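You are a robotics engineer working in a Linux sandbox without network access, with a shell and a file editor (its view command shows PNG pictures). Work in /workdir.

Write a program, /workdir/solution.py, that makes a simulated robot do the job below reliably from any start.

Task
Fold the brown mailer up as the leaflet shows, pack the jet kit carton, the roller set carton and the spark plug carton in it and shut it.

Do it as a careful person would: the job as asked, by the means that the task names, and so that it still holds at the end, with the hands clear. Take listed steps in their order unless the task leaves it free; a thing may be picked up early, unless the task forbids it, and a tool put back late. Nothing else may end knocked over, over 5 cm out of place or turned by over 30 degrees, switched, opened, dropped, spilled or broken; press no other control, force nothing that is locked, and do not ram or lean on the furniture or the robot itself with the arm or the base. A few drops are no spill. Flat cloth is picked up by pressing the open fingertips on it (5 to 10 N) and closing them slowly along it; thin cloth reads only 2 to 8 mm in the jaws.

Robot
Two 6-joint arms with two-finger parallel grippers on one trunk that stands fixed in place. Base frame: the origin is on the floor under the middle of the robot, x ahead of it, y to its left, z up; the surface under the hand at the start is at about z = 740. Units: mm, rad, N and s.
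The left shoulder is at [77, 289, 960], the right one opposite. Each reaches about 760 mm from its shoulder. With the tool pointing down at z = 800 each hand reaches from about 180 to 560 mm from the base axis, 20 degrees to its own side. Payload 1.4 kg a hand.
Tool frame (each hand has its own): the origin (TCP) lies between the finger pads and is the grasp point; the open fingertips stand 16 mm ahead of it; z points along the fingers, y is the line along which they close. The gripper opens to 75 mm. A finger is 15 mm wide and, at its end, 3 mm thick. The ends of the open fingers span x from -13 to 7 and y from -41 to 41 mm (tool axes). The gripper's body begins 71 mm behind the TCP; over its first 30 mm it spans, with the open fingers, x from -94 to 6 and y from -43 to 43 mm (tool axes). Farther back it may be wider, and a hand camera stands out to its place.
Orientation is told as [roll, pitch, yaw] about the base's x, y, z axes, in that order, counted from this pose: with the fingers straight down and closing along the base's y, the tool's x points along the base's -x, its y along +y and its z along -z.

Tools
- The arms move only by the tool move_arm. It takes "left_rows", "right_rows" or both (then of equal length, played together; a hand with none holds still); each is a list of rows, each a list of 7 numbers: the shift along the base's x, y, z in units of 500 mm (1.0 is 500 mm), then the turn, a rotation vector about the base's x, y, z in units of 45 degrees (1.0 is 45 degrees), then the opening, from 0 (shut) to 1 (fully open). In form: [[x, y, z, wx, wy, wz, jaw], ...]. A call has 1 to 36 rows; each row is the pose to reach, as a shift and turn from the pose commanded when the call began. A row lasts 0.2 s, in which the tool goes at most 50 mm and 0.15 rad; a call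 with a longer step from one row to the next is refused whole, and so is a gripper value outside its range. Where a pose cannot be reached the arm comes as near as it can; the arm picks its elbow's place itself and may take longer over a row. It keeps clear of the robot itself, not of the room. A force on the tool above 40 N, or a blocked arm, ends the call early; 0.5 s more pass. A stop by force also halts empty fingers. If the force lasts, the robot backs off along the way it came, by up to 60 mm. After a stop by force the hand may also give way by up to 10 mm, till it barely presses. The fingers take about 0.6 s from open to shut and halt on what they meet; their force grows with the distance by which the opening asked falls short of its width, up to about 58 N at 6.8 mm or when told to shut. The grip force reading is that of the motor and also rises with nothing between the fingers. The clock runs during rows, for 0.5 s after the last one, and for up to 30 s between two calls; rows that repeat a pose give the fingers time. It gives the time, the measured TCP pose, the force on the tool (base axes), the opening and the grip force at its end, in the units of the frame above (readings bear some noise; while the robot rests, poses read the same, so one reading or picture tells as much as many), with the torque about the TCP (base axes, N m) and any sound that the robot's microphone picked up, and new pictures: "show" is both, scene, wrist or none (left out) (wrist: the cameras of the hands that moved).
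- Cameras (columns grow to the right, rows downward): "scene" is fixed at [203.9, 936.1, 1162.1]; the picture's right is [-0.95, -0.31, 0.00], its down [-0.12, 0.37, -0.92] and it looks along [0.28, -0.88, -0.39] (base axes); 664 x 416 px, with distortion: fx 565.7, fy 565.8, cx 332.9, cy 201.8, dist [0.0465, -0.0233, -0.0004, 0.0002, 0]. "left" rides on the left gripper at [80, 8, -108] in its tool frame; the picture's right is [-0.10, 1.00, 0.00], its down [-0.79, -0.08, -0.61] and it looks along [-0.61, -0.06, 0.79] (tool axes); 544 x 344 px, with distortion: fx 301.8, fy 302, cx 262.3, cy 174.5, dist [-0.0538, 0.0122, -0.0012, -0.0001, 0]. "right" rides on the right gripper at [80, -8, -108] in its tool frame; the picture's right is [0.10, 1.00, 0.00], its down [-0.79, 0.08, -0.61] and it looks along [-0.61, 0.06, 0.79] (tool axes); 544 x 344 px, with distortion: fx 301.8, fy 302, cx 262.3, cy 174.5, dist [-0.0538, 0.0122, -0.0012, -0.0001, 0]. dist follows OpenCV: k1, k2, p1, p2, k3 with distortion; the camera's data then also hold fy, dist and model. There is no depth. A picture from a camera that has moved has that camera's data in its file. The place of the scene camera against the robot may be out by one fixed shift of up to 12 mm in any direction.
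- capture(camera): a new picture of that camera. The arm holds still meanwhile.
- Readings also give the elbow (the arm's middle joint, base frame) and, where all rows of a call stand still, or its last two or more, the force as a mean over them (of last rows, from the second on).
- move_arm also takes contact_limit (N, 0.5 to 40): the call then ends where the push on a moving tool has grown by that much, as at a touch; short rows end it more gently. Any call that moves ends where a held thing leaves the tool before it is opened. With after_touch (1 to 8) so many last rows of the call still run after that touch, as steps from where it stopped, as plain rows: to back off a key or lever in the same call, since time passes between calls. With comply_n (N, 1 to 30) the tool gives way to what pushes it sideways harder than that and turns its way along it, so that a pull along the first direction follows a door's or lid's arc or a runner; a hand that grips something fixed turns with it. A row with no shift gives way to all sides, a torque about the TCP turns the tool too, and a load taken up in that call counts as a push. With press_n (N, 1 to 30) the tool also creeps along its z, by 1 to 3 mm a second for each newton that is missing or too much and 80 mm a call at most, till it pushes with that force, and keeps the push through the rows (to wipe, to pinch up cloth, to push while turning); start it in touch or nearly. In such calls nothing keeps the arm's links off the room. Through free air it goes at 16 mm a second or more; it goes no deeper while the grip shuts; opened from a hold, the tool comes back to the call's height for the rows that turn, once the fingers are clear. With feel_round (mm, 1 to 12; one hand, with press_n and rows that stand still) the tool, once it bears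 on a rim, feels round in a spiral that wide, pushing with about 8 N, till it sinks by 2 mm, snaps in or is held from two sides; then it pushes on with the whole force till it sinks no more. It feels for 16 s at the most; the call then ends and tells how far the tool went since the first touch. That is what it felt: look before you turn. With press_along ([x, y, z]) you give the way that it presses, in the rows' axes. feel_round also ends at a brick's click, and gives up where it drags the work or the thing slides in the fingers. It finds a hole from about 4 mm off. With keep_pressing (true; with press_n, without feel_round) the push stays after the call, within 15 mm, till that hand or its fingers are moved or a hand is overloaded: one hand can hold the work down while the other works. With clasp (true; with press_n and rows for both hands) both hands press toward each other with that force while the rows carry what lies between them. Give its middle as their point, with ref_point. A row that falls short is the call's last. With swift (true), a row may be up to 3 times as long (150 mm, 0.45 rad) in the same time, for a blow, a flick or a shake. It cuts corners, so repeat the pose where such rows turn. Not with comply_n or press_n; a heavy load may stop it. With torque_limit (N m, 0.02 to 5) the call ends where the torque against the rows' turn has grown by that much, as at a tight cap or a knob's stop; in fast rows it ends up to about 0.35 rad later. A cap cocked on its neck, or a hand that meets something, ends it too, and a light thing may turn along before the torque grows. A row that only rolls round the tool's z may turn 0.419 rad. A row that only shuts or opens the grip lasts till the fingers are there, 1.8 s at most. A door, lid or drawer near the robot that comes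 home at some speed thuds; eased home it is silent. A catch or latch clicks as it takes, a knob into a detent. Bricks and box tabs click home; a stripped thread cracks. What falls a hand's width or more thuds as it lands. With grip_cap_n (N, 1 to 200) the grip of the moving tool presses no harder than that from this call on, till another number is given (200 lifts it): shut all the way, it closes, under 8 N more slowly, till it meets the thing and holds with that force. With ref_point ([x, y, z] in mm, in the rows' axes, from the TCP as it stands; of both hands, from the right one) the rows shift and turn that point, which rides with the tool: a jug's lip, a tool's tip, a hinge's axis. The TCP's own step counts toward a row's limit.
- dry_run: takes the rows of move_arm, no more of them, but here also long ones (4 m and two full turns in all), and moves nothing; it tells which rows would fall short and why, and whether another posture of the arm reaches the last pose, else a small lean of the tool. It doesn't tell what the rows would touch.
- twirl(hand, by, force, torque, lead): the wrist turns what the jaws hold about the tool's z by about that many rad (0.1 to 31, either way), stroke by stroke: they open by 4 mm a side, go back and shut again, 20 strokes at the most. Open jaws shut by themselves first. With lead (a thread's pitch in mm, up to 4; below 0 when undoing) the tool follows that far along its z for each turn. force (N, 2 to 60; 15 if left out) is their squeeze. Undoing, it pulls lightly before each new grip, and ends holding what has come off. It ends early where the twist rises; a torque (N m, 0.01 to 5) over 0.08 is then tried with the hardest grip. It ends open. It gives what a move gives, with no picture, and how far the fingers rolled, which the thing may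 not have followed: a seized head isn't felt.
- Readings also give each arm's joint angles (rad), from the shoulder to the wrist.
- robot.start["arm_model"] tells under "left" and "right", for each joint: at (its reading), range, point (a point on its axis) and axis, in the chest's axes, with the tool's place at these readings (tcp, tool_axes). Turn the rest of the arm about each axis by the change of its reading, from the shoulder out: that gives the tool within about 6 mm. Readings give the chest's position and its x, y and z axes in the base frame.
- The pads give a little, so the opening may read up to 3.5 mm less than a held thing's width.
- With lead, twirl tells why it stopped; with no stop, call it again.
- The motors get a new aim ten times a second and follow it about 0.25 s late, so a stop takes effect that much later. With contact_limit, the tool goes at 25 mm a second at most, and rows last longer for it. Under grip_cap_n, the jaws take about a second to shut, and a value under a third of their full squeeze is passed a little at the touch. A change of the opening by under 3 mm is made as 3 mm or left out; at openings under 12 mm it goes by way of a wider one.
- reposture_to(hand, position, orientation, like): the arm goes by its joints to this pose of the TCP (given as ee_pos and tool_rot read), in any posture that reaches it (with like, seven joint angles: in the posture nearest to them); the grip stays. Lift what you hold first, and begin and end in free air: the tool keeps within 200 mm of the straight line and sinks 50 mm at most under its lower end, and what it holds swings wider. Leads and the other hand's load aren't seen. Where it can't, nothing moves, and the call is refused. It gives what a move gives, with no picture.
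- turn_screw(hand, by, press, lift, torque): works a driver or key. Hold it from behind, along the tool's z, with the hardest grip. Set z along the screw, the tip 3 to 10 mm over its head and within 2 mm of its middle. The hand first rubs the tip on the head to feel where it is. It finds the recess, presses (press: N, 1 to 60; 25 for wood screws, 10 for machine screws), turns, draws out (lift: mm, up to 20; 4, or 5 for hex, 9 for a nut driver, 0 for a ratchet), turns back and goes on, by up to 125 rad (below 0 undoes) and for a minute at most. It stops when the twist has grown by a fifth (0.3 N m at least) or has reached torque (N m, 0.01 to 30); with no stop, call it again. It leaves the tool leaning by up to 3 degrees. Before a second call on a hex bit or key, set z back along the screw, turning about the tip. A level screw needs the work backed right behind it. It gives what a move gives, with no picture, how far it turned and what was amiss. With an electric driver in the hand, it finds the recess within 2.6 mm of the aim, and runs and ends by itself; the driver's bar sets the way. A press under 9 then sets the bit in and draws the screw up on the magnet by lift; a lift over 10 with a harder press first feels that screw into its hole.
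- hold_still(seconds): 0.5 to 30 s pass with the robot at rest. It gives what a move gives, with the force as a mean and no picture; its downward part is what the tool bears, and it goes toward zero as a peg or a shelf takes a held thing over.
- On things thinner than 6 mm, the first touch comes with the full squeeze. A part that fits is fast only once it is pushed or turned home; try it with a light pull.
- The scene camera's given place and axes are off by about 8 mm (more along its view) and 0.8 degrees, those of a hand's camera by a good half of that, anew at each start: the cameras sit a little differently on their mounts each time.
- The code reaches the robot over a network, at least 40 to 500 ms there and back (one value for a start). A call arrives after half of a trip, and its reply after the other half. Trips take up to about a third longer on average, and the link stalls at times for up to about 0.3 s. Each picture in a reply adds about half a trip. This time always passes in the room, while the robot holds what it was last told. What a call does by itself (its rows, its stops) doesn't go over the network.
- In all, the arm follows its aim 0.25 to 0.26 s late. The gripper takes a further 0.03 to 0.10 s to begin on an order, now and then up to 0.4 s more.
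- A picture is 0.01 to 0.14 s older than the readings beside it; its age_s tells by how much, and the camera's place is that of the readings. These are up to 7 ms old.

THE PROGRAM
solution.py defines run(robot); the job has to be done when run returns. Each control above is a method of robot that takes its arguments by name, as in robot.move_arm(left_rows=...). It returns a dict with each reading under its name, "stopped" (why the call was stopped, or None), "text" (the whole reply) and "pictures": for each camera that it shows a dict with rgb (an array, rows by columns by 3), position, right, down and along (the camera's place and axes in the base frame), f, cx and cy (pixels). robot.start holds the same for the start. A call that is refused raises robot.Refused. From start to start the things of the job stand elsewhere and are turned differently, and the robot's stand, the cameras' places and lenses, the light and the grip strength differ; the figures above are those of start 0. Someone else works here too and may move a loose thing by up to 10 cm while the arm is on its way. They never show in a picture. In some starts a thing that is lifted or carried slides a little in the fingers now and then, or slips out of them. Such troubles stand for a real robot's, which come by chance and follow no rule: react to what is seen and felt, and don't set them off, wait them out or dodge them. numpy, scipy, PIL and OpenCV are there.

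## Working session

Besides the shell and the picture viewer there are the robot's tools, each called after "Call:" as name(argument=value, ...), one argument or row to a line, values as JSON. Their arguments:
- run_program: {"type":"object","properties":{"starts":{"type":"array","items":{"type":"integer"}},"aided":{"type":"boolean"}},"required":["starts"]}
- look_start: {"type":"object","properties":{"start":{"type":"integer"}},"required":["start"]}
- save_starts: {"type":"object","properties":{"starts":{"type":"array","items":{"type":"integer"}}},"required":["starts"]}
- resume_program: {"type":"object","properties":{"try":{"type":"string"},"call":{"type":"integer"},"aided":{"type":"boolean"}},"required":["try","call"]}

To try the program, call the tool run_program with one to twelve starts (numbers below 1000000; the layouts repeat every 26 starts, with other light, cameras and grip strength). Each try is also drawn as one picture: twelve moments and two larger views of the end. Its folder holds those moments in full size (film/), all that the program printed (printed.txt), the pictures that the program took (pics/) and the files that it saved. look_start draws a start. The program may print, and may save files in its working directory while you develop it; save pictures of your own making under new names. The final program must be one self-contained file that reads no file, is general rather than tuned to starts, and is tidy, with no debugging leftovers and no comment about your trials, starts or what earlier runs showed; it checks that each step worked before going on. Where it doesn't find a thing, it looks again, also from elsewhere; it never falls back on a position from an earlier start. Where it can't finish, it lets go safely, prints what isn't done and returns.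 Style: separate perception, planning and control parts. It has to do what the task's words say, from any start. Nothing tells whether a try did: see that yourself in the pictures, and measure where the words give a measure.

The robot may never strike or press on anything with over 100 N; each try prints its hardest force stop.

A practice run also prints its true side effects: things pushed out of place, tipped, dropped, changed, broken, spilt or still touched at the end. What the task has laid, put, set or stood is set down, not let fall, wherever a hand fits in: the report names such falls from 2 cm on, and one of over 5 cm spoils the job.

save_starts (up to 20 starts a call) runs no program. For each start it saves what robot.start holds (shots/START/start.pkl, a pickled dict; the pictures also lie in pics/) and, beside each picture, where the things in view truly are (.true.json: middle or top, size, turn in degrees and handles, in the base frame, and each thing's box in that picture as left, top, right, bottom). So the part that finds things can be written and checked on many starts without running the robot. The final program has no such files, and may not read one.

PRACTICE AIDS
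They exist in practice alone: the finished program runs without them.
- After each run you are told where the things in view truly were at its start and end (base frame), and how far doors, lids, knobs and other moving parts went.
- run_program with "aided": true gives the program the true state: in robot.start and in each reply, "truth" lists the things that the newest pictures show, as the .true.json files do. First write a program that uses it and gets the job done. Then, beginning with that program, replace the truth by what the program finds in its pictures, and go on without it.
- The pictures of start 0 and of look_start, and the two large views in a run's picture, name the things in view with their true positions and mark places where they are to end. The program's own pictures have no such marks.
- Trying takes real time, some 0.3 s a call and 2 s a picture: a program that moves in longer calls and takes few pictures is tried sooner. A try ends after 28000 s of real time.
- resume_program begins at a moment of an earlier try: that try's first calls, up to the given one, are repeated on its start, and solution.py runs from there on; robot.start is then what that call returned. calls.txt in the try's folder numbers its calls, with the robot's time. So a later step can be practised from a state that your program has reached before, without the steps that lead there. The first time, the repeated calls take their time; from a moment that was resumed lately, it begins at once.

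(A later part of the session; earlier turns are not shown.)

```bash
cd /workdir && cat src/70_look.py src/90_job.py harness.py
```

```text
class Stance:
    """Ways in the mailer's frame, written for a working right hand and mirrored for a working left one."""

    def __init__(self, motion, pose, worker):
        self.motion, self.pose = motion, np.array(pose)
        self.worker, self.holder = worker, OTHER[worker]
        self.mirror = np.diag([1.0, -SIGN[worker], 1.0])
        for hand in motion.hands.values():
            hand.use(FINGERTIP)

    def work_with(self, sideways):
        """Puts the working point beside the middle of the fingertips."""
        self.motion.hands[self.worker].use(self.mirror @ (FINGERTIP + vec(0, sideways, 0)))

    def to_base(self, way):
        turn = rot_z(self.pose[2]) @ self.mirror
        return Way(place(self.pose, self.mirror @ way.at), turn @ way.axes @ self.mirror, way.gap, turn @ way.push)

    def from_base(self, way):
        back = self.mirror @ rot_z(-self.pose[2])
        return Way(self.mirror @ unplace(self.pose, way.at), back @ way.axes @ self.mirror, way.gap, back @ way.push)

    def tip(self):
        return self.from_base(self.motion.where(self.worker)).at

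    def move(self, work=(), hold=(), step=35.0, **options):
        self.motion.move({self.worker: [self.to_base(way) for way in work],
                          self.holder: [self.to_base(way) for way in hold]}, step, **options)

    def reach(self, work=None, hold=None, **options):
        ways = {self.worker: work, self.holder: hold}
        self.motion.reach({name: self.to_base(way) for name, way in ways.items() if way}, **options)

    def sweep(self, path, **options):
        self.motion.sweep({self.worker: [self.to_base(way) for way in path]}, **options)

    def follow_holder(self):
        """Allows for the way that the gripping hand has taken the mailer off its place."""
        self.pose[:2] -= self.motion.lag(self.holder)[:2]


# ======================================================================================================
# Skills
# ======================================================================================================

class Scout:
    """Takes the pictures and keeps what they show."""

    def __init__(self, motion):
        self.motion, self.arms, self.world = motion, motion.arms, motion.world
        self.scene_camera = nominal_camera(motion.reading["pictures"]["scene"])
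        self.colours, self.fingertips = {}, {}
        self.rounds, self.round_poses = [], []

    def capture(self, camera):
        return View(camera, self.motion.capture(camera)).register(self.arms, self.scene_camera)

    def park(self):
        self.motion.swing({name: parked(arm) for name, arm in self.arms.items()})

    def views_from(self, eye, target, hands=HANDS):
        """Pictures by the hands from eye toward target (mailer's frame, mirrored for the right hand)."""
        ends = np.array([eye, target], float)
        self.motion.swing({name: aim_camera(self.arms[name], self.world,
                                            *place(self.world.mailer.pose, ends * [1, SIGN[name], 1]))
                           for name in hands})
        return [self.capture(name) for name in hands]

    def survey(self):
        """Finds the flat blank, the cartons and the table."""
        views = [View(camera, self.motion.reading).register(self.arms, self.scene_camera) for camera in CAMERAS]
        self.park()
        views += [self.capture(camera) for camera in CAMERAS]
        for reach in (450, 650, None):
            pose, area = search_blank(views, (400, 0), 400, np.arange(-180, 180, 4), 8.0)
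            if area > 30000:
                break
            if reach is None:
                raise Trouble("the mailer is nowhere to be seen")
            views += [self.view_of(name, vec(reach, 150 * SIGN[name], TABLE)) for name in HANDS]
            self.park()
        self.world.mailer = Mailer(pose)
        views = self.calibrate(7)
        for eye, target in (((40, 130, 330), (300, 100, 0)), ((-30, 230, 330), (120, 380, 0)),
                            ((-110, 230, 330), (-80, 380, 0))):
            views += self.views_from(eye, target)
        for name in HANDS:
            self.colours[name] = table_colour([view for view in views if view.camera == name], self.world.mailer.pose)
        found = {name: find_carton(views, self.colours, name) for name in CARTONS}
        footprints = [carton.footprint() for carton in found.values() if carton]
        self.world.table = TableMap(views, self.colours, footprints + [footprint(self.world.mailer.pose)])
        self.world.cartons = {name: found[name] or self.search_carton(name) for name in CARTONS}

    def calibrate(self, count):
        """Looks at the flat blank from all sides and calibrates arms and cameras on its outline."""
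        pose, views = self.world.mailer.pose, []
        self.park()
        scene = self.capture("scene")
        for name, arm in self.arms.items():
            for q in calibration_tour(arm, self.arms[OTHER[name]], pose, count):
                self.motion.swing({name: q})
                views.append(self.capture(name))
        guesses = [search_blank([view], pose, 70, pose[2] + np.arange(-15, 16, 3), 6.0)[0] for view in views]
        for reaches in ((18, 12, 8, 5, 3, 2), (6, 3, 2)):
            sightings = [sight_blank(view, guess, reaches) for view, guess in zip(views, guesses)]
            rounds = self.rounds + [[sighting for sighting in sightings if sighting]]
            poses, self.miss = calibrate(self.arms, rounds, self.round_poses + [pose], self.fingertips)
            pose, guesses = poses[-1], [poses[-1]] * len(views)
            for name, arm in self.arms.items():
                own = [view.register(self.arms, None) for view in views if view.camera == name]
                self.fingertips[name] = max(sight_fingertips(arm, own), self.fingertips.get(name, []), key=len)
        if min(sum(s.view.camera == name for s in rounds[-1]) for name in HANDS) < 3:
            raise Trouble("the cameras do not see the blank well enough")
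        self.rounds, self.round_poses, self.world.mailer.pose = rounds, poses, pose
        self.motion.accept_pose()
        guess = search_blank([scene], pose, 90, pose[2] + np.arange(-6, 7, 3), 6.0)[0]
        sighting = sight_blank(scene, guess, (10, 6, 4, 3, 2))
        if sighting:
            self.scene_camera = place(pose, sighting.eye), rot_z(pose[2]) @ sighting.axes
            self.colours["scene"] = table_colour([scene.register(self.arms, self.scene_camera)], pose)
        return views

    def view_of(self, name, target):
        arm = self.arms[name]
        eye = target - 130 * unit((target - arm.points[0]) * [1, 1, 0]) + 330 * UP
        self.motion.swing({name: aim_camera(arm, self.world, eye, target)})
        return self.capture(name)

    def search_carton(self, name):
        """Looks where a carton was last seen, and then all over the table."""
        targets = [vec(x, side * y, TABLE) for side in (1, -1)
                   for x, y in ((450, 280), (320, 400), (100, 520), (600, 200))]
        targets = [target for target in targets if self.world.table.read(self.world.table.support, target) > 0]
        if name in self.world.cartons:
            last = self.world.cartons[name].pose
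            targets.sort(key=lambda target: np.linalg.norm(target[:2] - last[:2]))
            targets.insert(0, vec(*last[:2], TABLE))
        for target in targets:
            hand = "left" if unplace(self.world.mailer.pose, target)[1] > 0 else "right"
            carton = find_carton([self.view_of(hand, target)], self.colours, name)
            if carton:
                return carton
        raise Trouble(f"the {name} carton is nowhere to be seen")

    def look(self, moved=(), hands=HANDS):
        """Measures the mailer afresh.  Moved names the panels that may be far from where they were."""
        tall = self.world.mailer.angle["back wall"] > 50
        eye, target = ((-170, 190, 370), (10, 30, 90)) if tall else ((-130, 170, 340), (20, 30, 0))
        views = self.views_from(eye, target, hands)
        views += [self.capture(camera) for camera in self.colours if camera not in hands]
        self.measure(views, moved)
        return views


# ======================================================================================================
# The job
# ======================================================================================================

class Job:
    """Runs the skills in their order, looks at what each one did, and repeats it where it fell short."""

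    SET_PER_DEGREE = 0.6  # the share of a bend that a crease keeps

    def __init__(self, robot):
        self.world = World()
        self.motion = Motion(robot, self.world)
        self.scout = Scout(self.motion)
        self.walls, self.packer, self.lid = (skill(self.motion, self.scout)
                                             for skill in (WallFolder, Packer, LidCloser))

    @property
    def angle(self):
        return self.world.mailer.angle

    def steps(self):
        return [("find the mailer and the cartons", self.scout.survey),
                ("bring the blank within reach", self.position_blank),
                ("fold up the front wall", self.fold_front_wall),
                *[(f"fold in the {side} back ear", partial(self.fold_back_ear, side)) for side in HANDS],
                *[(f"fold in the {side} front ear", partial(self.fold_front_ear, side)) for side in HANDS],
                ("fold up the back wall", self.walls.raise_back_wall),
                *[(f"roll the {side} side wall", partial(self.fold_side_wall, side)) for side in HANDS[::-1]],
                *[(f"pack the {name} carton", partial(self.pack, name)) for name in CARTONS],
                ("fold the tuck", self.fold_tuck),
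                *[(f"fold the {side} wing", partial(self.fold_wing, side)) for side in HANDS],
                ("shut the lid", self.shut_lid)]

    def position_blank(self):
        scout = self.scout
        target = working_pose(self.world.table, self.world.cartons.values())
        area = swept_area(self.world.mailer.pose, target)
        room = self.world.table.distances(area)
        for name in CARTONS:
            if self.world.table.read(room, self.world.cartons[name].footprint()).min() < 12:
                self.packer.set_aside(name, area)
        for _ in range(6):
            if (np.abs(target - self.world.mailer.pose) < vec(10, 25, 4)).all():
                break
            self.walls.slide_blank(target)
            scout.look(("pose",))
        scout.calibrate(8)

    def crease(self, panel, bend, tops, rests, moved=()):
        """Bends a panel over, farther each time, until it comes to rest in the wanted range."""
        top, most = tops
        for _ in range(3):
            before = self.angle[panel]
            if before >= rests[0]:
                return
            bend(top)
            self.angle[panel] = np.mean(rests)
            self.scout.look((panel, *moved))
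            if self.angle[panel] > rests[0] - 25:
                top = min(most, top + (np.mean(rests) - self.angle[panel]) / self.SET_PER_DEGREE)
        if self.angle[panel] < rests[0] - 12:
            raise Trouble(f"the {panel} does not stay folded")

    def fold_front_wall(self):
        if self.angle["front wall"] < 25:
            self.walls.start_front_wall()
            self.angle.update({"front wall": 50.0, "back wall": 13.0})
            self.world.mailer.tilt = 13.0
            self.scout.look(("tilt", "back wall", "front wall"))
        if self.angle["front wall"] < 25:
            raise Trouble("no finger gets under the front wall")
        self.crease("front wall", self.walls.crease_front_wall, (148, 160), (80, 92),
                    ("left front ear", "right front ear"))

    def fold_back_ear(self, side):
        self.crease(f"{side} back ear", partial(self.walls.crease_back_ear, side), (160, 172), (80, 98))

    def fold_front_ear(self, side):
        self.crease(f"{side} front ear", partial(self.walls.crease_front_ear, side), (150, 165), (78, 96),
                    ("front wall",))

    def fold_side_wall(self, side):
        walls, panels = self.walls, [f"{side} {part}" for part in ("outer wall", "wall top", "inner wall")]
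        if side == "left":
            walls.grip_side_wall("right")
        elif self.motion.opening("left") > 10:
            walls.raise_back_wall()
        if self.angle[panels[0]] < 14:
            walls.start_side_wall(side)
            self.angle[panels[0]] = 23.0
            self.scout.look(panels[:1], hands=(side,))
        if self.angle[panels[0]] < 14:
            raise Trouble(f"no finger gets under the {side} side wall")
        for _ in range(3):
            if walls.roll_side_wall(side, creased=self.angle[panels[1]] + self.angle[panels[2]] > 40):
                break
            self.angle.update(zip(panels, (52.0, 48.0, 65.0)))
            self.scout.look(panels, hands=(side,))
        else:
            raise Trouble(f"the {side} side wall does not lock")
        self.angle.update(zip(panels, (90.0, 82.0, 98.0)))
        walls.let_go(OTHER[side])
        self.scout.look(("back wall",))

    def pack(self, name):
        if not self.packer.in_box(self.world.cartons[name]):
            self.packer.pack(name)
        carton = find_carton(self.scout.look()[:2], self.scout.colours, name, CARD)
        if not (carton and self.packer.in_box(carton)):
            carton = self.scout.search_carton(name)
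        print("packed", unplace(self.world.mailer.pose, place(carton.pose, UP)), carton)
        self.world.cartons[name] = carton
        if not self.packer.in_box(carton):
            raise Trouble(f"the {name} carton is not in the mailer")

    def fold_tuck(self):
        self.crease("tuck", self.lid.crease_tuck, (116, 130), (48, 70), ("lid",))

    def fold_wing(self, side):
        self.crease(f"{side} wing", partial(self.lid.crease_wing, side), (163, 174), (88, 102), ("lid",))

    def shut_lid(self):
        self.lid.shut()
        self.angle.update(lid=90.0, tuck=90.0)
        self.scout.look(("lid", "tuck"))
        if self.angle["lid"] + self.angle["back wall"] < 174:
            raise Trouble("the lid does not stay shut")

    def attempt(self, step, tries=4):
        """Runs a step.  After a mishap the hands let go, the mailer is looked for anew and the step starts over."""
        for left in reversed(range(tries)):
            try:
                return step()
            except Trouble as trouble:
                print("RETRY", trouble)
                self.motion.withdraw()
                if not left:
                    raise
            if self.world.table:
                self.scout.look(("pose", "tilt", *list(PANELS)[1:]))


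def run(robot):
    job = Job(robot)
    steps = job.steps()
    for done, (_, step) in enumerate(steps):
        try:
            job.attempt(step)
        except Trouble as trouble:
            print(f"Stopped: {trouble}.  Not done: {'; '.join(name for name, _ in steps[done:])}.")
            return
    job.scout.park()
"""dev wrapper: logging of calls, views and truth; aided measuring; resuming"""
import sys,pickle,time,traceback,resource,os,glob,copy
os.environ['OPENBLAS_NUM_THREADS']='1'
import numpy as np, main as M
np.set_printoptions(precision=1,suppress=True,linewidth=200)
SHORT={n:''.join(w[0] for w in n.split()) for n in M.PANELS}
def say(*a):
    with open('detail.txt','a') as f: print(*a,file=f)
M.print=say
class Spy:
    def __init__(s,robot):
        s.robot=robot; s.start=robot.start; s.Refused=robot.Refused; s.calls=0; s.truth={}; s.last=robot.start; s.note(robot.start)
    def note(s,r):
        for t in r.get('truth') or []: s.truth[t['name'].replace('brown mailer ','').replace('lid wing','wing').replace(' flap','')]=dict(t,call=s.calls)
    def __getattr__(s,n):
        if n.startswith('__'): raise AttributeError(n)
        def f(**k):
            r=getattr(s.robot,n)(**k); s.calls+=1; s.note(r); s.last=r
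            for l in r['text'].split('\n'):
                if n=='move_arm' and l and not l.startswith(('left_','right_','chest','time','left joints','right joints')): say(' >',s.calls,where(),l.replace('approached as far as the arm can','')[:150])
            return r
        return f
def where():
    st=[f for f in traceback.extract_stack() if f.filename.endswith('main.py') and f.name not in('play','send','move','swing','reach','sweep','press','unpress')]
    return f'{st[-1].name}:{st[-1].lineno}' if st else ''
LOG=dict(moves=[]); OPT=dict(aided=False)
def patch(cls,name):
    def deco(f):
        old=getattr(cls,name,None); setattr(cls,name,lambda *a,**k:f(old,*a,**k))
    return deco
def slim(r): return {k:v for k,v in r.items() if k not in('pictures','text','truth','arm_model')}
M.View.__getstate__=lambda s:{k:v for k,v in s.__dict__.items() if not(isinstance(v,np.ndarray) and v.size>1000)}
M.Motion.__getstate__=lambda s:{k:v for k,v in s.__dict__.items() if k not in('robot','reading')}
@patch(M.Motion,'play')
def _(old,s,plans,**k):
    try: old(s,plans,**k)
    finally: LOG['moves'].append(dict(call=s.robot.calls,at=where(),r=slim(s.reading),A={n:t['now'] for n,t in s.robot.truth.items() if 'now' in t and t['call']==s.robot.calls},things={n:t for n,t in s.robot.truth.items() if 'tilt' in t and t['call']==s.robot.calls},goal={h:tuple(s.hands[h].goal) for h in M.HANDS},true={h:tuple(s.where(h)) for h in M.HANDS}))
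@patch(M.Scout,'capture')
def _(old,s,cam):
    v=old(s,cam); spy=s.motion.robot; pic=dict(spy.last['pictures'][cam]); pic['rgb']=M.cv2.imencode('.png',pic['rgb'])[1]; v.call=spy.calls
    with open('views.pkl','ab') as f: pickle.dump(dict(call=spy.calls,cam=cam,pic=pic,eye=v.eye,axes=v.axes,r=slim(v.reading),truth=dict(spy.truth),tag=OPT.get('step')),f)
    return v
def true_mailer(T):
    m=M.Mailer([*T['brown mailer']['centre'][:2],M.wrap(T['brown mailer']['yaw']+90)]); m.tilt=float(T['brown mailer']['tilt']); c=T['brown mailer']['call']
    for n in M.PANELS:
        if n in T: m.angle[n]=T[n]['now']
    N=[n for n in M.PANELS if n in T and T[n]['call']>=c-3]
    def res(x):
        m.pose,m.tilt=x[:3],x[3]; F=m.frames()
        return np.concatenate([F[n][0]@M.vec(*pivot(n),1.5)+F[n][1]-T[n]['pivot'] for n in N]+[(x-x0)*[1,1,1,1]])
    x0=np.r_[m.pose,m.tilt]; res(M.least_squares(res,x0,loss='soft_l1').x); return m
def pivot(n):
    u,v=M.PANELS[n].pivot
    return {'front ear':-98.5,'back ear':98.5,'wing':192}.get(n.split(' ',1)[-1],u),v
def mapped(T,anchor):
    m=true_mailer(T); t,c=anchor; m.pose=np.r_[M.place(c,M.unplace(t,np.r_[m.pose[:2],740]))[:2],m.pose[2]+c[2]-t[2]]; return m
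@patch(M.Scout,'calibrate')
def _(old,s,*a):
    r=old(s,*a); T=s.motion.robot.truth
    if T: s.anchor=(true_mailer(T).pose,s.world.mailer.pose.copy())
    say('cal',s.world.mailer.pose,s.anchor[0] if T else '','miss %.2f'%s.miss,[len(x) for x in s.rounds],{h:len(f) for h,f in s.fingertips.items()}); return r
def brief(m): return '(%.0f %.0f %.1f t%.0f) '%(*m.pose,m.tilt)+' '.join('%s%.0f'%(SHORT[n],a) for n,a in m.angle.items() if abs(a)>1.5)
@patch(M.Scout,'measure')
def _(old,s,views,moved,*a,**k):
    T=s.motion.robot.truth; prior=copy.deepcopy(s.world.mailer); true=mapped(T,s.anchor) if T else None; r=None
    try:
        if OPT['aided']: s.world.mailer=copy.deepcopy(true)
        else: r=old(s,views,moved,*a,**k)
    finally:
        LOG.setdefault('looks',[]).append(dict(calls=[v.call for v in views],prior=prior,moved=moved,true=true,got=copy.deepcopy(s.world.mailer),step=OPT.get('step')))
        say(' look',s.motion.robot.calls,brief(s.world.mailer))
        if true and not OPT['aided']: say('   err',s.world.mailer.pose-true.pose,'t%.0f'%(s.world.mailer.tilt-true.tilt),*['%s%+.0f'%(SHORT[n],s.world.mailer.angle[n]-a) for n,a in true.angle.items() if abs(s.world.mailer.angle[n]-a)>3])
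    return r
def drive(robot,aided=False,upto=99,resume=None,after=None,before=None):
    spy=Spy(robot); OPT['aided']=aided; first=0; job=None; i=0; name=''
    try:
        if resume:
            for f in glob.glob(f'/workdir/runs/{resume}*/states.pkl'):
                for st in pickle.load(open(f,'rb')):
                    if abs(st['time']-robot.start['time'])<1.5 and np.abs(np.array(st['pos'])-robot.start['left_ee_pos']).max()<1: found=st
            job=pickle.loads(found['job']); first=found['next']; spy.calls=found['call']; spy.truth={**found['truth'],**spy.truth}; job.motion.robot=spy; job.motion.reading=robot.start
        else: job=M.Job(spy)
        states=[]; OPT['job']=job
        if before: before(job)
        for i,(name,step) in list(enumerate(job.steps()))[first:upto]:
            OPT['step']=name; say('#',i,name,'call',spy.calls,'t',spy.last.get('time')); job.attempt(step)
            LOG.update(arms=job.scout.arms,scene=job.scout.scene_camera,colours=job.scout.colours)
            states.append(dict(time=job.motion.reading['time'],pos=job.motion.reading['left_ee_pos'],call=spy.calls,next=i+1,truth=dict(spy.truth),job=pickle.dumps(job))); pickle.dump(states,open('states.pkl','wb'))
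        if after: after(job)
        elif upto==99: job.scout.park()
        print('ALL DONE')
    except M.Trouble as e: print('TROUBLE',i,name,e); say(traceback.format_exc())
    except Exception: print('ERROR',i,name,traceback.format_exc()[-300:]); say(traceback.format_exc())
    if job: LOG.update(arms=job.scout.arms,scene=job.scout.scene_camera,colours=job.scout.colours)
    pickle.dump(LOG,open('log.pkl','wb'))
    print('t',spy.last.get('time'),'calls',spy.calls,'cpu',round(time.process_time()),'MB',resource.getrusage(0).ru_maxrss//1024)
```

```bash
cd /workdir && cat src/80_walls.py
```

```text
FRONT, RIGHT = vec(-1, 0, 0), vec(0, -1, 0)


def flap_axes(outward, yaw, lean, pitch=0.0):
    """Tool axes with the wrist leaning outward, and by pitch toward the hand's camera."""
    return rot(np.cross(UP, outward) * np.radians(lean)) @ rot_z(yaw) @ DOWNWARD @ rot_y(-pitch)


def on_flap(pivot, outward, radius, angle, behind=0.0):
    """A point on a flap that hinges on the table, the way along the flap, and the way in which it folds."""
    along, folding = outward * cosd(angle) + UP * sind(angle), UP * cosd(angle) - outward * sind(angle)
    return vec(*pivot, CARD / 2) + radius * along - behind * folding, along, folding


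class Skill:
    """What all skills share: the robot's motion, what has been seen, and ways to hold the mailer."""

    def __init__(self, motion, scout):
        self.motion, self.scout, self.world = motion, scout, motion.world

    @property
    def angle(self):
        return self.world.mailer.angle

    def near_side(self):
        return "left" if self.world.mailer.pose[1] > 0 else "right"

    def stance(self, worker):
        return Stance(self.motion, self.world.mailer.pose, worker)

    @staticmethod
    def press(stance, spot, force):
        stance.move(hold=[spot.shifted(0, 0, 25)])
        stance.move(hold=[spot, spot.pushing(0, 0, -force)], step=6)

    @staticmethod
    def unpress(stance, spot):
        stance.move(hold=[spot])
        stance.move(hold=[spot.shifted(0, 0, 30), spot.shifted(0, 10, 120)])


class WallFolder(Skill):
    """Turns the flat blank into an open box."""

    LEVER_V = -72

    def slide_blank(self, target):
        """Drags the flat blank toward a pose with one fingertip of either hand."""
        motion, start = self.motion, self.world.mailer.pose
        for share in (1, 0.6, 0.3, 0.15):
            end = start + share * (target - start)
            spots = drag_spots(motion.arms, self.world, start, end)
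            if spots:
                break
        else:
            raise Trouble("the blank lies out of reach")
        paths = {}
        for name, spot in spots.items():
            motion.hands[name].use(FINGERTIP)
            track = np.array([place(pose, spot) for pose in np.linspace(start, end, 9)])
            paths[name] = [Way(point, easy_axes(motion.arms[name], point), 0, 2.2 * heading - 5 * UP)
                           for point, heading in zip(track, unit(np.gradient(track, axis=0)))]
        firsts = {name: path[0].relaxed() for name, path in paths.items()}
        motion.reach({name: way.shifted(0, 0, 60) for name, way in firsts.items()})
        motion.move({name: [way.shifted(0, 0, 10), way, way.pushing(0, 0, -5)] for name, way in firsts.items()}, 12)
        motion.sweep(paths)
        lasts = {name: motion.where(name).opened(0) for name in HANDS}
        motion.move({name: [way.pushing(0, 0, -5), way, way.shifted(0, 0, 80)] for name, way in lasts.items()})
        self.world.mailer.pose = end

    def start_front_wall(self):
        """Levers the front of the blank off the table, slips a finger under it and swings the wall up."""
        stance, v = self.stance(self.near_side()), self.LEVER_V
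        stance.work_with(FULL_GAP / 2)
        anchor = Way(vec(92, -10, 2), hand_axes(-25, 0, 38), 0)

        def finger(u, z, lean, push=(0, 0, 0)):
            return Way(vec(u, v, z), flap_axes(FRONT, 90, lean), FULL_GAP, push)

        def lever(lean, follow, depth, top, push):
            def edge(angle):
                at = on_flap((61.5, v), FRONT, 191, angle + 0.3 * depth, 2.5)[0]
                slope = angle + min(angle / 2, 7)
                return finger(at[0], at[2] - depth, lean + follow * slope, push * vec(cosd(slope), 0, -sind(slope)))

            stance.move([finger(-143, 30, lean), finger(-141, 9, lean)])
            stance.move([finger(-139, -1, lean, (0, 0, -6))], step=8)
            stance.move([finger(-131, -1, lean, (push, 0, -6))] * 2 + [edge(0)] * 3,
                        [anchor.pushing(3 - push, 0, -20)], step=4)
            stance.move([edge(angle) for angle in range(top + 1)], step=4)
            self.motion.pause(4)
            low = edge(0.3 * top).relaxed()
            stance.move([edge(angle) for angle in np.arange(top, 0.65 * top, -2)]
                        + [low, finger(low.at[0] - 22, low.at[2], lean)], step=8)
            stance.move(hold=[anchor.pushing(0, 0, -20)])

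        stance.reach(finger(-150, 60, 4).shifted(0, -30, 0), anchor.shifted(0, 20, 90))
        self.press(stance, anchor, 20)
        if self.angle["back wall"] < 3:
            lever(lean=3.5, follow=-0.4, depth=0, top=23, push=6.0)
        if self.angle["back wall"] < 9:
            lever(lean=15, follow=0.25, depth=7, top=44, push=4.5)
        stance.move([finger(-140, 20, 25), finger(-128, 6, 25), finger(-110, 4, 25),
                     finger(-110, -1, 25, (1, 0, -4))], step=10)
        anchor, before = Way(vec(28, 20, 2), hand_axes(-20, 5, 34), 0), anchor
        stance.move(hold=[before, before.shifted(0, 0, 45), anchor.shifted(0, 0, 45)], step=15)
        self.press(stance, anchor, 22)
        stance.move([self.behind_front_wall(angle, FULL_GAP) for angle in range(25, 91, 5)], step=8)
        stance.move([finger(-130, 45, 18), finger(-130, 100, 18)], step=15)
        self.unpress(stance, anchor)

    def behind_front_wall(self, angle, gap):
        lean = np.interp(angle, [110, 130], [25, 20])
        axes = flap_axes(FRONT, 90, lean)
        at, along, folding = on_flap((-61.5, self.LEVER_V), FRONT, 72, angle, CARD / 2)
        return Way(at + 17 * (axes[:, 2] if angle < 90 - lean else -along), axes, gap,
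                   4 * folding - along * np.interp(angle, [30, 70], [3, 0]))

    def crease_front_wall(self, top):
        """Bends the front wall far enough over for it to spring back upright."""
        stance = self.stance(self.near_side())
        stance.work_with(-3)
        anchor = Way(vec(28, 20, 2), hand_axes(-20, 5, 34), 0)
        ready = Way(vec(-125, self.LEVER_V, 35), flap_axes(FRONT, 90, 12), 0)
        stance.reach(ready.shifted(0, 0, 70), anchor.shifted(0, 10, 100))
        self.press(stance, anchor, 22)
        stance.move([ready], step=20)
        stance.move([self.behind_front_wall(angle, 0) for angle in np.linspace(55, top, 20)], step=8)
        end = self.behind_front_wall(top, 0)
        stance.move([end.pushing(*np.interp(top, [125, 148, 160], [5, 16, 23]) * unit(unit(end.push) - UP))] * 3)
        self.motion.pause(7)
        back = [self.behind_front_wall(angle, 0).relaxed() for angle in np.linspace(top - 8, 70, 4)]
        stance.move(back + [back[-1].shifted(-10, 0, 60)], step=10)
        self.unpress(stance, anchor)

    def crease_back_ear(self, side, top):
        """Folds a back ear over with one open finger while its wall is still low."""
        stance, u = self.stance(side), 103
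        stance.work_with(-FULL_GAP / 2)
        anchor = Way(vec(-15, 35, 2), hand_axes(-30, -5, 32), 0)
        rise = UP * (u - 61.5) * np.tan(np.radians(self.angle["back wall"]))

        def finger(at, lean=30, push=(0, 0, 0)):
            return Way(vec(*at), rot_y(-14) @ flap_axes(RIGHT, 0, lean), FULL_GAP, push)

        def behind(angle):
            lean = np.interp(angle, [0, 60, 90, 150], [30, 40, 40, 20])
            at, along, folding = on_flap((u, -100), RIGHT, 56, angle, CARD / 2)
            way = finger(at + rise * np.interp(angle, [90, 150], [1.2, 0.5]), lean,
                         1.5 * folding - along * np.interp(angle, [20, 60], [3.5, 0]))
            overlap = np.interp(angle, [0, 50], [6, 13])
            return way.backed(-overlap) if angle < 90 - lean else way.shifted(*-overlap * along)

        stance.reach(finger((u - 30, -190, 100)), anchor.shifted(10, 0, 125))
        stance.move([finger((u, -172, 12))], [anchor.shifted(8, 0, 40)])
        self.press(stance, anchor, 18)
        stance.move([finger((u, -166, 0), push=(0, 0, -4))], step=6)
        stance.move([finger((u, -152, 0), push=(0, 3.5, -3))] * 2, step=4)
        for first, last in ((0, 50), (50, 120), (120, top)):
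            stance.move([behind(angle) for angle in np.linspace(first, last, 12)], step=8)
        self.motion.pause(7)
        back = [behind(angle).relaxed() for angle in np.linspace(top, 70, 8)]
        stance.move(back + [finger(back[-1].at + vec(-20, -15, 60))], step=10)
        self.unpress(stance, anchor)

    def crease_front_ear(self, side, top):
        """Swings a front ear round the end of its standing wall, which the other hand grips."""
        stance = self.stance(side)

        def on_wall(tilt, angle, gap=0, radius=50):
            at = on_flap((-61.5, 62 + 0.4 * (radius - 50)), FRONT, radius, angle)[0]
            return Way(REAR + rot_y(tilt) @ (at - REAR), rot_y(tilt + angle - 90) @ hand_axes(-90, 0, 22), gap)

        def behind(angle, distance=4.5):
            along, folding = vec(sind(angle), -cosd(angle), 0), vec(cosd(angle), sind(angle), 0)
            return Way(vec(-64, -100, 35) + 43 * along - distance * folding,
                       flap_axes(-folding, max(angle - 90, -70), 18), 0, 1.5 * folding)

        tilt, wall = self.world.mailer.tilt, self.angle["front wall"]
        ready = behind(0, 35).relaxed()
        stance.reach(ready.shifted(0, 0, 100), on_wall(tilt, wall, 38, 115))
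        stance.move([ready], [on_wall(tilt, wall, 38)], step=20)
        stance.move(hold=[on_wall(tilt, wall)] * 4 + [on_wall(0, 85), on_wall(0, 85).pushing(0, 0, -8)], step=8)
        lifted = [stance.to_base(way) for way in [on_wall(0, 88), on_wall(tilt, 90)] + [on_wall(tilt, 88, 38)] * 3
                  + [on_wall(tilt, 88, 38, 115)]]
        stance.follow_holder()
        stance.sweep([behind(angle) for angle in np.linspace(0, top, 20)], stride=4, limit=4)
        self.motion.pause(7)
        back = [behind(angle).relaxed() for angle in np.linspace(top, 60, 8)]
        stance.move(back, step=10)
        stance.move([back[-1].shifted(0, 0, 100)])
        self.motion.move({stance.holder: lifted}, step=15)

    def turn_back_wall(self):
        """Grips the left back ear and turns the back wall up as far as the wrist allows; keeps the grip."""
        stance = self.stance("left")
        start = self.angle["back wall"]

        def on_ear(angle, gap=0):
            at = on_flap((61.5, -100), -FRONT, 46, angle, -28)[0]
            return Way(at, hand_axes(0, start - angle - 3), gap)

        ready = on_ear(start, 38)
        stance.reach(Way(ready.at + vec(-25, 0, 75), hand_axes(0, -20), 38))
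        stance.move([ready.shifted(0, 0, 40), ready], step=15)
        stance.move([on_ear(start)] * 5)
        if not 0.5 < self.motion.opening("left") < 6:
            print("ear grip", self.motion.opening("left"))
        end = min(start + 63, 90)
        stance.move([on_ear(angle).pushing(0, 0, -8) for angle in np.linspace(start, end, 16)]
                    + [on_ear(end).pushing(0, 0, -12)])
        return end

    def trim_back_wall(self, change, force=12):
        """Turns the gripped back wall on, or back."""
        stance = self.stance("left")
        grip = stance.from_base(self.motion.hands["left"].goal)
        turns = [rot_y(-angle) for angle in np.linspace(0, change, 2 + int(abs(change) / 4))]
        stance.move([Way(REAR + turn @ (grip.at - REAR), turn @ grip.axes, 0, (0, 0, -force)) for turn in turns])

    def let_go(self, name, away=(-10, 0, 90)):
        stance = self.stance(name)
        grip = stance.from_base(self.motion.hands[name].goal).relaxed()
        stance.move([grip] * 2 + [grip.opened(32)] * 4 + [grip.opened(32).shifted(*away)], step=25)

    def raise_back_wall(self):
        """Leaves the left hand holding the back wall upright."""
        weight = Way(vec(-25, 160, 2), hand_axes(0, 0, 25), 0)
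        for _ in range(4):
            stance = self.stance("left")
            stance.reach(hold=weight.shifted(0, 10, 110))
            self.press(stance, weight, 6)
            for _ in range(3):
                self.scout.look(("tilt", "back wall"), hands=("left",))
                end = self.turn_back_wall()
                if end > 86:
                    break
                self.motion.pause(5)
                self.trim_back_wall(-25, force=3)
                self.let_go("left", (-30, 0, 70))
            self.unpress(stance, weight)
            self.angle["back wall"] = end
            for _ in range(3):
                self.scout.look(("back wall",), hands=("right",))
                miss = 87.5 - self.angle["back wall"]
                if abs(miss) < 2.5:
                    return
                if abs(miss) > 12:
                    break
                self.trim_back_wall(miss)
            self.let_go("left")
            self.scout.look(("tilt", "back wall"))
        raise Trouble("the back wall does not come up")

    def grip_side_wall(self, side):
        stance = self.stance(side)
        grip = Way(vec(-8, -100, 35), flap_axes(RIGHT, 0, 0, 25), 38)
        stance.reach(grip.shifted(-25, -5, 95))
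        stance.move([grip], step=20)
        stance.move([grip.opened(0)] * 4 + [grip.opened(0).pushing(0, 0, -6)])

    def start_side_wall(self, side):
        """Rolls the box a little with the holding hand, slips a finger under the side flap and lifts it."""
        stance, u = self.stance(side), -8
        stance.work_with(-FULL_GAP / 2)
        grip, edge = stance.from_base(self.motion.hands[stance.holder].goal), vec(0, 104, 0)

        def rolled(angle, force):
            return Way(edge + rot_x(-angle) @ (grip.at - edge), rot_x(-angle) @ grip.axes, 0, (0, 0, -force))

        def under(angle):
            at, along, folding = on_flap((u, -103.3), RIGHT, 148, angle, CARD / 2)
            way = Way(at, flap_axes(RIGHT, 0, 36, 12), FULL_GAP, folding - along)
            return way.backed(-18)

        outside = under(0)._replace(at=vec(u, -268, 4)).relaxed()
        stance.reach(outside.shifted(0, 0, 90))
        stance.move([outside], step=25)
        stance.move(hold=[rolled(angle, 6) for angle in (0, 2, 4, 6, 8)])
        stance.move([outside.shifted(0, 32, 0)], step=8)
        stance.move(hold=[rolled(4, 6), rolled(0, 6), rolled(0, 12)], step=8)
        stance.move([under(angle) for angle in range(8, 57, 4)], step=10)
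        self.motion.pause(2)
        back = [under(angle).relaxed() for angle in (45, 35, 25)]
        stance.move(back + [back[-1].shifted(0, -35, -5), back[-1].shifted(0, -45, 90)], step=15)

    def roll_side_wall(self, side, creased):
        """Raises the outer wall, leads the inner wall over the ears and tells whether its tabs clicked home."""
        stance, u = self.stance(side), -8

        def rising(angle):
            at, _, folding = on_flap((u, -103.3), RIGHT, np.interp(angle, [0, 50], [138, 128]), angle,
                                     np.interp(angle, [0, 50], [0, 4]))
            return Way(at, flap_axes(RIGHT, 0, np.interp(angle, [10, 35], [42, 50]), 25), 0, folding)

        def over(angle):
            folding = vec(0, cosd(angle), -sind(angle))
            at = (vec(u, -101.5, 75) + 50 * vec(0, sind(angle), cosd(angle))
                  - folding * np.interp(angle, [0, 90, 135], [5, 2, 0]))
            axes = flap_axes(RIGHT, 0, np.interp(angle, [0, 30, 90, 135], [50, 50, 30, 0]), 25)
            gap = np.interp(angle, [0, 30, 60, 90, 135], [0, 45, 68, 64, 40])
            return Way(at - axes[:, 1] * gap / 2, axes, gap, folding * np.interp(angle, [90, 135], [2, 0]))

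        def astride(z, gap, lean=0):
            v = -104.8 + max(gap, 14) / 2 - (75 - z) * sind(lean) * gap / 36
            return Way(vec(u, v, z), flap_axes(RIGHT, 0, -lean, 25), gap)

        def curled(angle):
            way = Way(on_flap((u, -103.3), RIGHT, 55, angle, CARD / 2)[0], flap_axes(RIGHT, 0, 50, 25), FULL_GAP)
            return way.shifted(*way.axes[:, 1] * FULL_GAP / 2)

        if creased:
            path = [curled(angle) for angle in range(35, 91, 5)] + [over(angle) for angle in np.linspace(90, 135, 7)]
        else:
            path = [rising(angle) for angle in range(10, 91, 5)] + [over(angle) for angle in np.linspace(0, 135, 19)]
        ready = path[0].relaxed().shifted(0, -50 if creased else -12, 0)
        stance.reach(ready.shifted(0, 0, 110))
        stance.move([ready], step=25)
        stance.move(path, step=12)
        stance.move([astride(30, 36), astride(10, 36, 5)], step=6)
        self.motion.sounds = ""
        for gap in (28, 20, 14):
            stance.move([astride(12, gap + 4, 5), astride(12, gap, 5)])
        for squeeze, lean in ((12, 4), (12, 7), (25, 1), (25, 4)):
            # The tabs ride on the base until they are over their slots; a light, sliding grip draws them in.
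            if "click" not in self.motion.sounds:
                stance.move([astride(16, 0, lean)] * 6, grip_cap_n=squeeze)
                stance.move([astride(16, 0, lean)] * 2 + [astride(9, 0, lean).pushing(0, -1.5, -12)] * 2, grip_cap_n=5)
                stance.move([astride(9, 14, lean).pushing(0, -1.5, -3)] * 3)
        free = astride(14, 0).shifted(0, -2, 0).opened(30)
        stance.move([free] * 3 + [free.shifted(-22, 0, 110)], grip_cap_n=200)
        return "click" in self.motion.sounds
```

```bash
cd /workdir && cat src/85_pack.py; cat tools.py ed.py mockall.sh
```

```text
class Packer(Skill):
    """Moves cartons about the table and into the box."""

    GRIP_FORCE = 10

    def choose_grip(self, carton, pitches):
        """The cost, hand, yaw and pitch of the easiest grip."""
        options = []
        for name, arm in self.motion.arms.items():
            crossing = max(0, -SIGN[name] * unplace(self.world.mailer.pose, place(carton.pose, UP))[1]) / 40
            for rank, pitch in enumerate(pitches):
                cost, yaw = carton_grip(arm, self.world, carton, pitch)
                options.append((cost + crossing + 0.5 * rank, name, yaw, pitch))
        return min(options)

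    def in_box(self, carton):
        u, v, _ = np.abs(unplace(self.world.mailer.pose, place(carton.pose, UP)))
        return u < 61 and v < 100

    def pick_up(self, name, pitches):
        """Takes a carton after a last close look at it; returns the hand and its pitch."""
        scout, motion = self.scout, self.motion
        for _ in range(4):
            carton = self.world.cartons[name]
            _, hand, yaw, pitch = self.choose_grip(carton, pitches)
            grip = Way(place(carton.pose, vec(0, 0, carton.floor + 6)), grip_axes(yaw, pitch), FULL_GAP, 0 * UP)
            motion.swing({OTHER[hand]: parked(motion.arms[OTHER[hand]])})
            motion.hands[hand].use(FINGERTIP)
            motion.reach({hand: grip.shifted(0, 0, 100)})
            motion.move({hand: [grip.backed(10).shifted(0, 0, 40)]})
            seen = find_carton([scout.capture(hand)], scout.colours, name, carton.floor)
            if seen and np.abs(np.r_[seen.pose[:2] - carton.pose[:2], wrap(seen.pose[2] - yaw, 180)]).max() < 20:
                break
            motion.move({hand: [grip.shifted(0, 0, 100)]})
            self.world.cartons[name] = seen or scout.search_carton(name)
        else:
            raise Trouble(f"the {name} carton keeps moving")
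        self.world.cartons[name] = seen
        width = seen.size[1]
        grip = Way(place(seen.pose, vec(0, 0, seen.floor + 6)), grip_axes(yaw + wrap(seen.pose[2] - yaw, 180), pitch),
                   min(width + 22, FULL_GAP), 0 * UP)
        motion.move({hand: [grip.shifted(0, 0, 28), grip]}, step=14)
        motion.move({hand: [grip.opened(0)] * 4}, grip_cap_n=self.GRIP_FORCE)
        print("grip", name, hand, pitch, motion.opening(hand))
        if abs(motion.opening(hand) - width) > 6:
            raise Trouble(f"the hand missed the {name} carton")
        return hand, pitch

    @contextmanager
    def carrying(self, name, hand):
        """Lifts a gripped carton, watches for its slipping out, and notes where the hand last had it."""
        motion = self.motion
        motion.carrying = True
        try:
            motion.move({hand: [motion.hands[hand].goal.shifted(0, 0, 30)]}, step=15)
            yield
        finally:
            motion.carrying = False
            at, axes = motion.where(hand)[:2]
            pose = np.r_[at[:2], np.degrees(np.arctan2(-axes[0, 1], axes[1, 1]))]
            self.world.cartons[name] = self.world.cartons[name]._replace(pose=pose)

    def set_aside(self, name, keep_clear):
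        """Moves a carton to a free, handy place."""
        scout, motion = self.scout, self.motion
        pitches = (30, 15, 45, 0, 55)
        others = [carton.footprint() for carton in self.world.cartons.values() if carton.name != name]
        hand = self.choose_grip(self.world.cartons[name], pitches)[1]
        spot = free_spot(motion.arms[hand], self.world, self.world.cartons[name], keep_clear + others)
        if spot is None:
            raise Trouble(f"there is no free place for the {name} carton")
        hand, pitch = self.pick_up(name, pitches)
        down = Way(place(spot.pose, vec(0, 0, 5)), grip_axes(spot.pose[2], pitch), 0, 0 * UP)
        with self.carrying(name, hand):
            motion.reach({hand: down.shifted(0, 0, 36)})
            motion.move({hand: [down, down.pushing(0, 0, -2)]}, step=8)
        free = down.opened(min(spot.size[1] + 20, FULL_GAP))
        motion.move({hand: [free] * 3 + [free.shifted(0, 0, 30), free.backed(10).shifted(0, 0, 45)]}, grip_cap_n=200)
        self.world.cartons[name] = find_carton([scout.capture(hand)], scout.colours, name) or scout.search_carton(name)

    def pack(self, name):
        """Sets a carton down in the box and nudges it to its side."""
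        pitches = (30, 35, 25)
        if self.choose_grip(self.world.cartons[name], pitches)[0] > 2.5:
            self.set_aside(name, [footprint(self.world.mailer.pose)])
        hand, pitch = self.pick_up(name, pitches)
        stance = self.stance(hand)
        width = self.world.cartons[name].size[1]
        slot = -SIGN[hand] * CARTONS[name].slot
        down = Way(vec(3, 36 * slot, CARD + 5), hand_axes(0, -pitch), 0)
        with self.carrying(name, hand):
            stance.reach(down._replace(at=vec(-15, -190, 45)))
            stance.move([down._replace(at=vec(-15, -175, 100)), down.shifted(-8, 0, 92), down.shifted(0, 0, 70)])
            stance.move([down, down.pushing(0, 0, -2)], step=10)
        free = down.opened(width + 8)
        stance.move([free] * 3, grip_cap_n=200)
        if slot:
            free = Way(down.at + vec(0, 19 * slot, 7), rot_x(12 * slot) @ down.axes, free.gap)
            stance.move([free.pushing(0, 0.5 * slot, 0), free.shifted(0, -4 * slot, 0)], step=4)
            free = free.shifted(0, -4 * slot, 0)
        stance.move([free.shifted(0, -5 * slot, 25), free.shifted(-15, -15 * slot, 110)], step=20)


def toward_lid(angle):
    """The direction of a panel that hangs on the upright back wall, folded by angle in all."""
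    return vec(-sind(angle), 0, cosd(angle))


class LidCloser(Skill):
    """Creases the lid's tuck and wings and shuts the lid."""

    LID = 119.5

    def hinge(self, v):
        """A point on the lid's hinge."""
        return on_flap((61.5, v), -FRONT, 73.2, self.angle["back wall"])[0]

    def lid_lean(self):
        return self.angle["lid"] + self.angle["back wall"] - 90

    @staticmethod
    def on_front_wall(gap, height=50):
        return Way(vec(-61.5 - 0.035 * height, 62 + 0.4 * (height - 50), height), hand_axes(-90, 0, 22), gap)

    def grip_front_wall(self, stance):
        stance.reach(hold=self.on_front_wall(38, 125))
        stance.move(hold=[self.on_front_wall(38)], step=20)
        stance.move(hold=[self.on_front_wall(0)] * 4 + [self.on_front_wall(0).pushing(0, 0, -14)])

    def release_front_wall(self, stance):
        stance.move(hold=[self.on_front_wall(0)] + [self.on_front_wall(38)] * 4 + [self.on_front_wall(38, 125)], step=20)
        stance.move(hold=[self.on_front_wall(38, 150).shifted(-10, 90, 0)])

    def crease_tuck(self, top):
        """Grips the tuck and turns it about its crease, leaning the lid back as it goes."""
        stance = self.stance("right")
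        start = vec(self.lid_lean(), self.angle["tuck"])

        def on_tuck(lid, tuck, gap=0, force=0.0):
            at = self.hinge(-52) + self.LID * toward_lid(lid) + 30 * toward_lid(lid + tuck)
            return Way(at, rot_y(-lid - tuck) @ hand_axes(90, 0, -45), gap, -force * toward_lid(lid + 90))

        self.grip_front_wall(stance)
        stance.reach(on_tuck(*start, 45).backed(95))
        stance.move([on_tuck(*start, 45)], step=25)
        stance.move([on_tuck(*start)] * 3)
        stance.move([on_tuck(*state, 0, 2.8) for state in np.linspace(start, (-30, top), 24)])
        self.motion.pause(6)
        stance.move([on_tuck(*state) for state in np.linspace((-30, top), (-12, 70), 8)])
        free = on_tuck(-12, 70, 38)
        stance.move([free] * 4 + [free.backed(100)])
        self.release_front_wall(stance)

    def crease_wing(self, side, top):
        """Swings a wing round the lid's edge with one finger and pinches it against the lid."""
        stance, z = self.stance(side), 124
        hinge = self.hinge(0)
        u = hinge[0] - (z - hinge[2]) * np.tan(np.radians(self.lid_lean()))
        axes = hand_axes(-90, 0, -42)

        def behind(angle):
            along, opening = vec(-sind(angle), -cosd(angle), 0), vec(cosd(angle), -sind(angle), 0)
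            turned = rot_z(np.interp(angle, [0, 60], [15, 0])) @ axes
            at = (vec(u - np.interp(angle, [0, 15, 70, 110], [0, 4, 4, 0]), -92.3, z)
                  + np.interp(angle, [90, 135], [45, 38]) * along + np.interp(angle, [45, 90], [6, 2]) * opening)
            gap = np.interp(angle, [0, 90, 135], [20, 65, 40])
            return Way(at + turned[:, 1] * gap / 2, turned, gap,
                       -opening * np.interp(angle, [40, 100, 135], [3.5, 2.5, 1]))

        def astride(gap):
            return Way(vec(u + CARD / 2 - min(gap, 30) / 2, -55, z), axes, gap)

        self.grip_front_wall(stance)
        ready = behind(0).relaxed().shifted(18, 0, 0)
        stance.reach(ready._replace(at=vec(-10, -200, 140)))
        stance.move([ready.shifted(0, -50, 0), ready])
        for first in (0, 45, 90):
            stance.move([behind(angle) for angle in np.linspace(first, first + 45, 7)], step=8)
        stance.move([astride(gap) for gap in np.linspace(36, 4.6 + 0.6 * (180 - top), 7)])
        self.motion.pause(6)
        free = astride(FULL_GAP)
        stance.move([astride(gap) for gap in (20, 30, 45, 60)] + [free] * 2)
        stance.move([free.shifted(0, -75, 10), free.shifted(-50, -140, 60)], step=20)
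        self.release_front_wall(stance)

    def shut(self):
        """Leads the tuck down behind the front wall with one finger, then presses the lid with the other."""
        stance, hinge = self.stance("right"), self.hinge(-25)
        anchor = Way(vec(-10, 101, 75), hand_axes(0, -15, 28), 0)

        def on_tuck(lid, tuck):
            axes = rot_y(min(-3, 90 - lid - tuck / 2)) @ hand_axes(90, 0, -30)
            tuck_folding, lid_folding = toward_lid(lid + tuck + 90), toward_lid(lid + 90)
            at = hinge + self.LID * toward_lid(lid) + 40 * toward_lid(lid + tuck) - 2 * tuck_folding
            gap = ((at - hinge) @ lid_folding + CARD / 2) / (axes[:, 1] @ lid_folding)
            gap = np.clip(gap + np.interp(lid, [30, 60], [25, 6]), 0, FULL_GAP)
            tuck_force = 4 * np.clip((tuck - 59) / 42, 0, 1)
            lid_force = max(0, 170 - tuck_force * (40 + self.LID * cosd(tuck))) / 85 * (lid > 10)
            return Way(at - axes[:, 1] * gap / 2, axes, gap, tuck_force * tuck_folding + lid_force * lid_folding)

        def on_lid(lid, force):
            axes = rot_y(-12) @ hand_axes(90, 0, -30)
            return Way(hinge + radius * toward_lid(lid) + axes[:, 1] * 32, axes, 64, force * toward_lid(lid + 90))

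        states = [(self.lid_lean(), self.angle["tuck"])]
        states += [state for state in ((12, 85), (30, 100), (48, 112), (62, 112), (72, 106))
                   if state[0] > min(states[0][0] + 5, 60)]
        path = [on_tuck(*state) for a, b in zip(states, states[1:]) for state in np.linspace(a, b, 7)[1:]]
        radius = np.linalg.norm(path[-1].at - path[-1].axes[:, 1] * path[-1].gap / 2 - hinge)
        ready = on_tuck(*states[0]).relaxed().opened(64)
        stance.reach(ready.shifted(-20, -110, 40), anchor.shifted(-20, 40, 55))
        self.press(stance, anchor, 15)
        stance.move([ready.shifted(0, -70, 40), ready.shifted(0, 0, 30)])
        stance.sweep(path, stride=2)
        stance.sweep([on_lid(lid, 2.5) for lid in np.linspace(72, 88, 6)], stride=1)
        stance.move([on_lid(90, 4)] * 3 + [on_lid(90, 8)] * 2, step=6)
        self.motion.pause(6)
        stance.move([on_lid(90, 0), on_lid(90, 0).shifted(-20, -40, 110)], step=10)
        self.unpress(stance, anchor)


import sys,pickle,glob; sys.path.insert(0,'/workdir')
from main import *
import main as M
np.set_printoptions(precision=1,suppress=True,linewidth=200)
def log(run): return pickle.load(open(f'/workdir/runs/{run}/log.pkl','rb'))
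def views(run):
    out=[]
    with open(f'/workdir/runs/{run}/views.pkl','rb') as f:
        while True:
            try: d=pickle.load(f)
            except EOFError: return out
            d['pic']['rgb']=cv2.imdecode(d['pic']['rgb'],1)
            if 'r' not in d: d['r']={**{h+'_joint angles':np.insert(d['joints'] if h==d['cam'] else d['q'][h],2,0) for h in HANDS},'left_opening':75,'right_opening':75}
            v=View(d['cam'],dict(d['r'],pictures={d['cam']:d['pic']})); v.d=d; out.append(v)
def runs(p): return [r.split('/')[-1] for r in sorted(glob.glob(f'/workdir/runs/{p}*'))]
def montage(ims,n,f='/workdir/tmp/a.png'):
    h=max(i.shape[0] for i in ims); w=max(i.shape[1] for i in ims); ims=[cv2.copyMakeBorder(i,0,h-i.shape[0],0,w-i.shape[1],0) for i in ims]
    ims+=[0*ims[0]]*(-len(ims)%n); cv2.imwrite(f,np.vstack([np.hstack(ims[i:i+n]) for i in range(0,len(ims),n)])[...,::-1])
def calviews(run):
    L=log(run); return L,[v.register(L['arms'],L['scene']) for v in views(run)]
Arm.sag=0.0
def recal(run):
    """scout of an old run with the present arm model"""
    s=pickle.loads(pickle.load(open(f'/workdir/runs/{run}/states.pkl','rb'))[1]['job']).scout; old=copy.deepcopy(s.arms); s.old=(old,s.round_poses[-1])
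    for a in s.arms.values():
        if not hasattr(a,'nominal'): a.mount=a.nominal_mount; a.offset=np.zeros(6); a.nominal=copy.copy(a)
    s.round_poses,s.miss=calibrate(s.arms,s.rounds,s.round_poses,s.fingertips); return s
def sub(f,a,b,n=1):
    import glob
    f=glob.glob(f'/workdir/src/{f}*')[0] if f[:2].isdigit() else f
    s=open(f).read(); assert a in s,(f,a); assert n==0 or s.count(a)==1,('ambiguous',f,a); open(f,'w').write(s.replace(a,b))
def cut(f,a,b,new):
    """replace from the start of a up to (not including) b"""
    import glob
    f=glob.glob(f'/workdir/src/{f}*')[0] if f[:2].isdigit() else f
    s=open(f).read(); i=s.index(a); j=s.index(b,i+1) if b else len(s); open(f,'w').write(s[:i]+new+s[j:])
set -f; python3 build.py; for n in "$@"; do echo $n; done | xargs -P2 -I{} sh -c 'python3 mock.py {} > tmp/mock{}.txt 2>&1'; for n in "$@"; do echo "== $n $(grep '^cal' tmp/m$n/detail.txt | tail -1 | cut -d']' -f1| cut -c5-) g$(grep -c '^grip' tmp/m$n/detail.txt)" $(cat tmp/mock$n.txt | grep -v "^t \|${SKIP:-xxx}" | cut -c1-200); done | cut -c1-500
```

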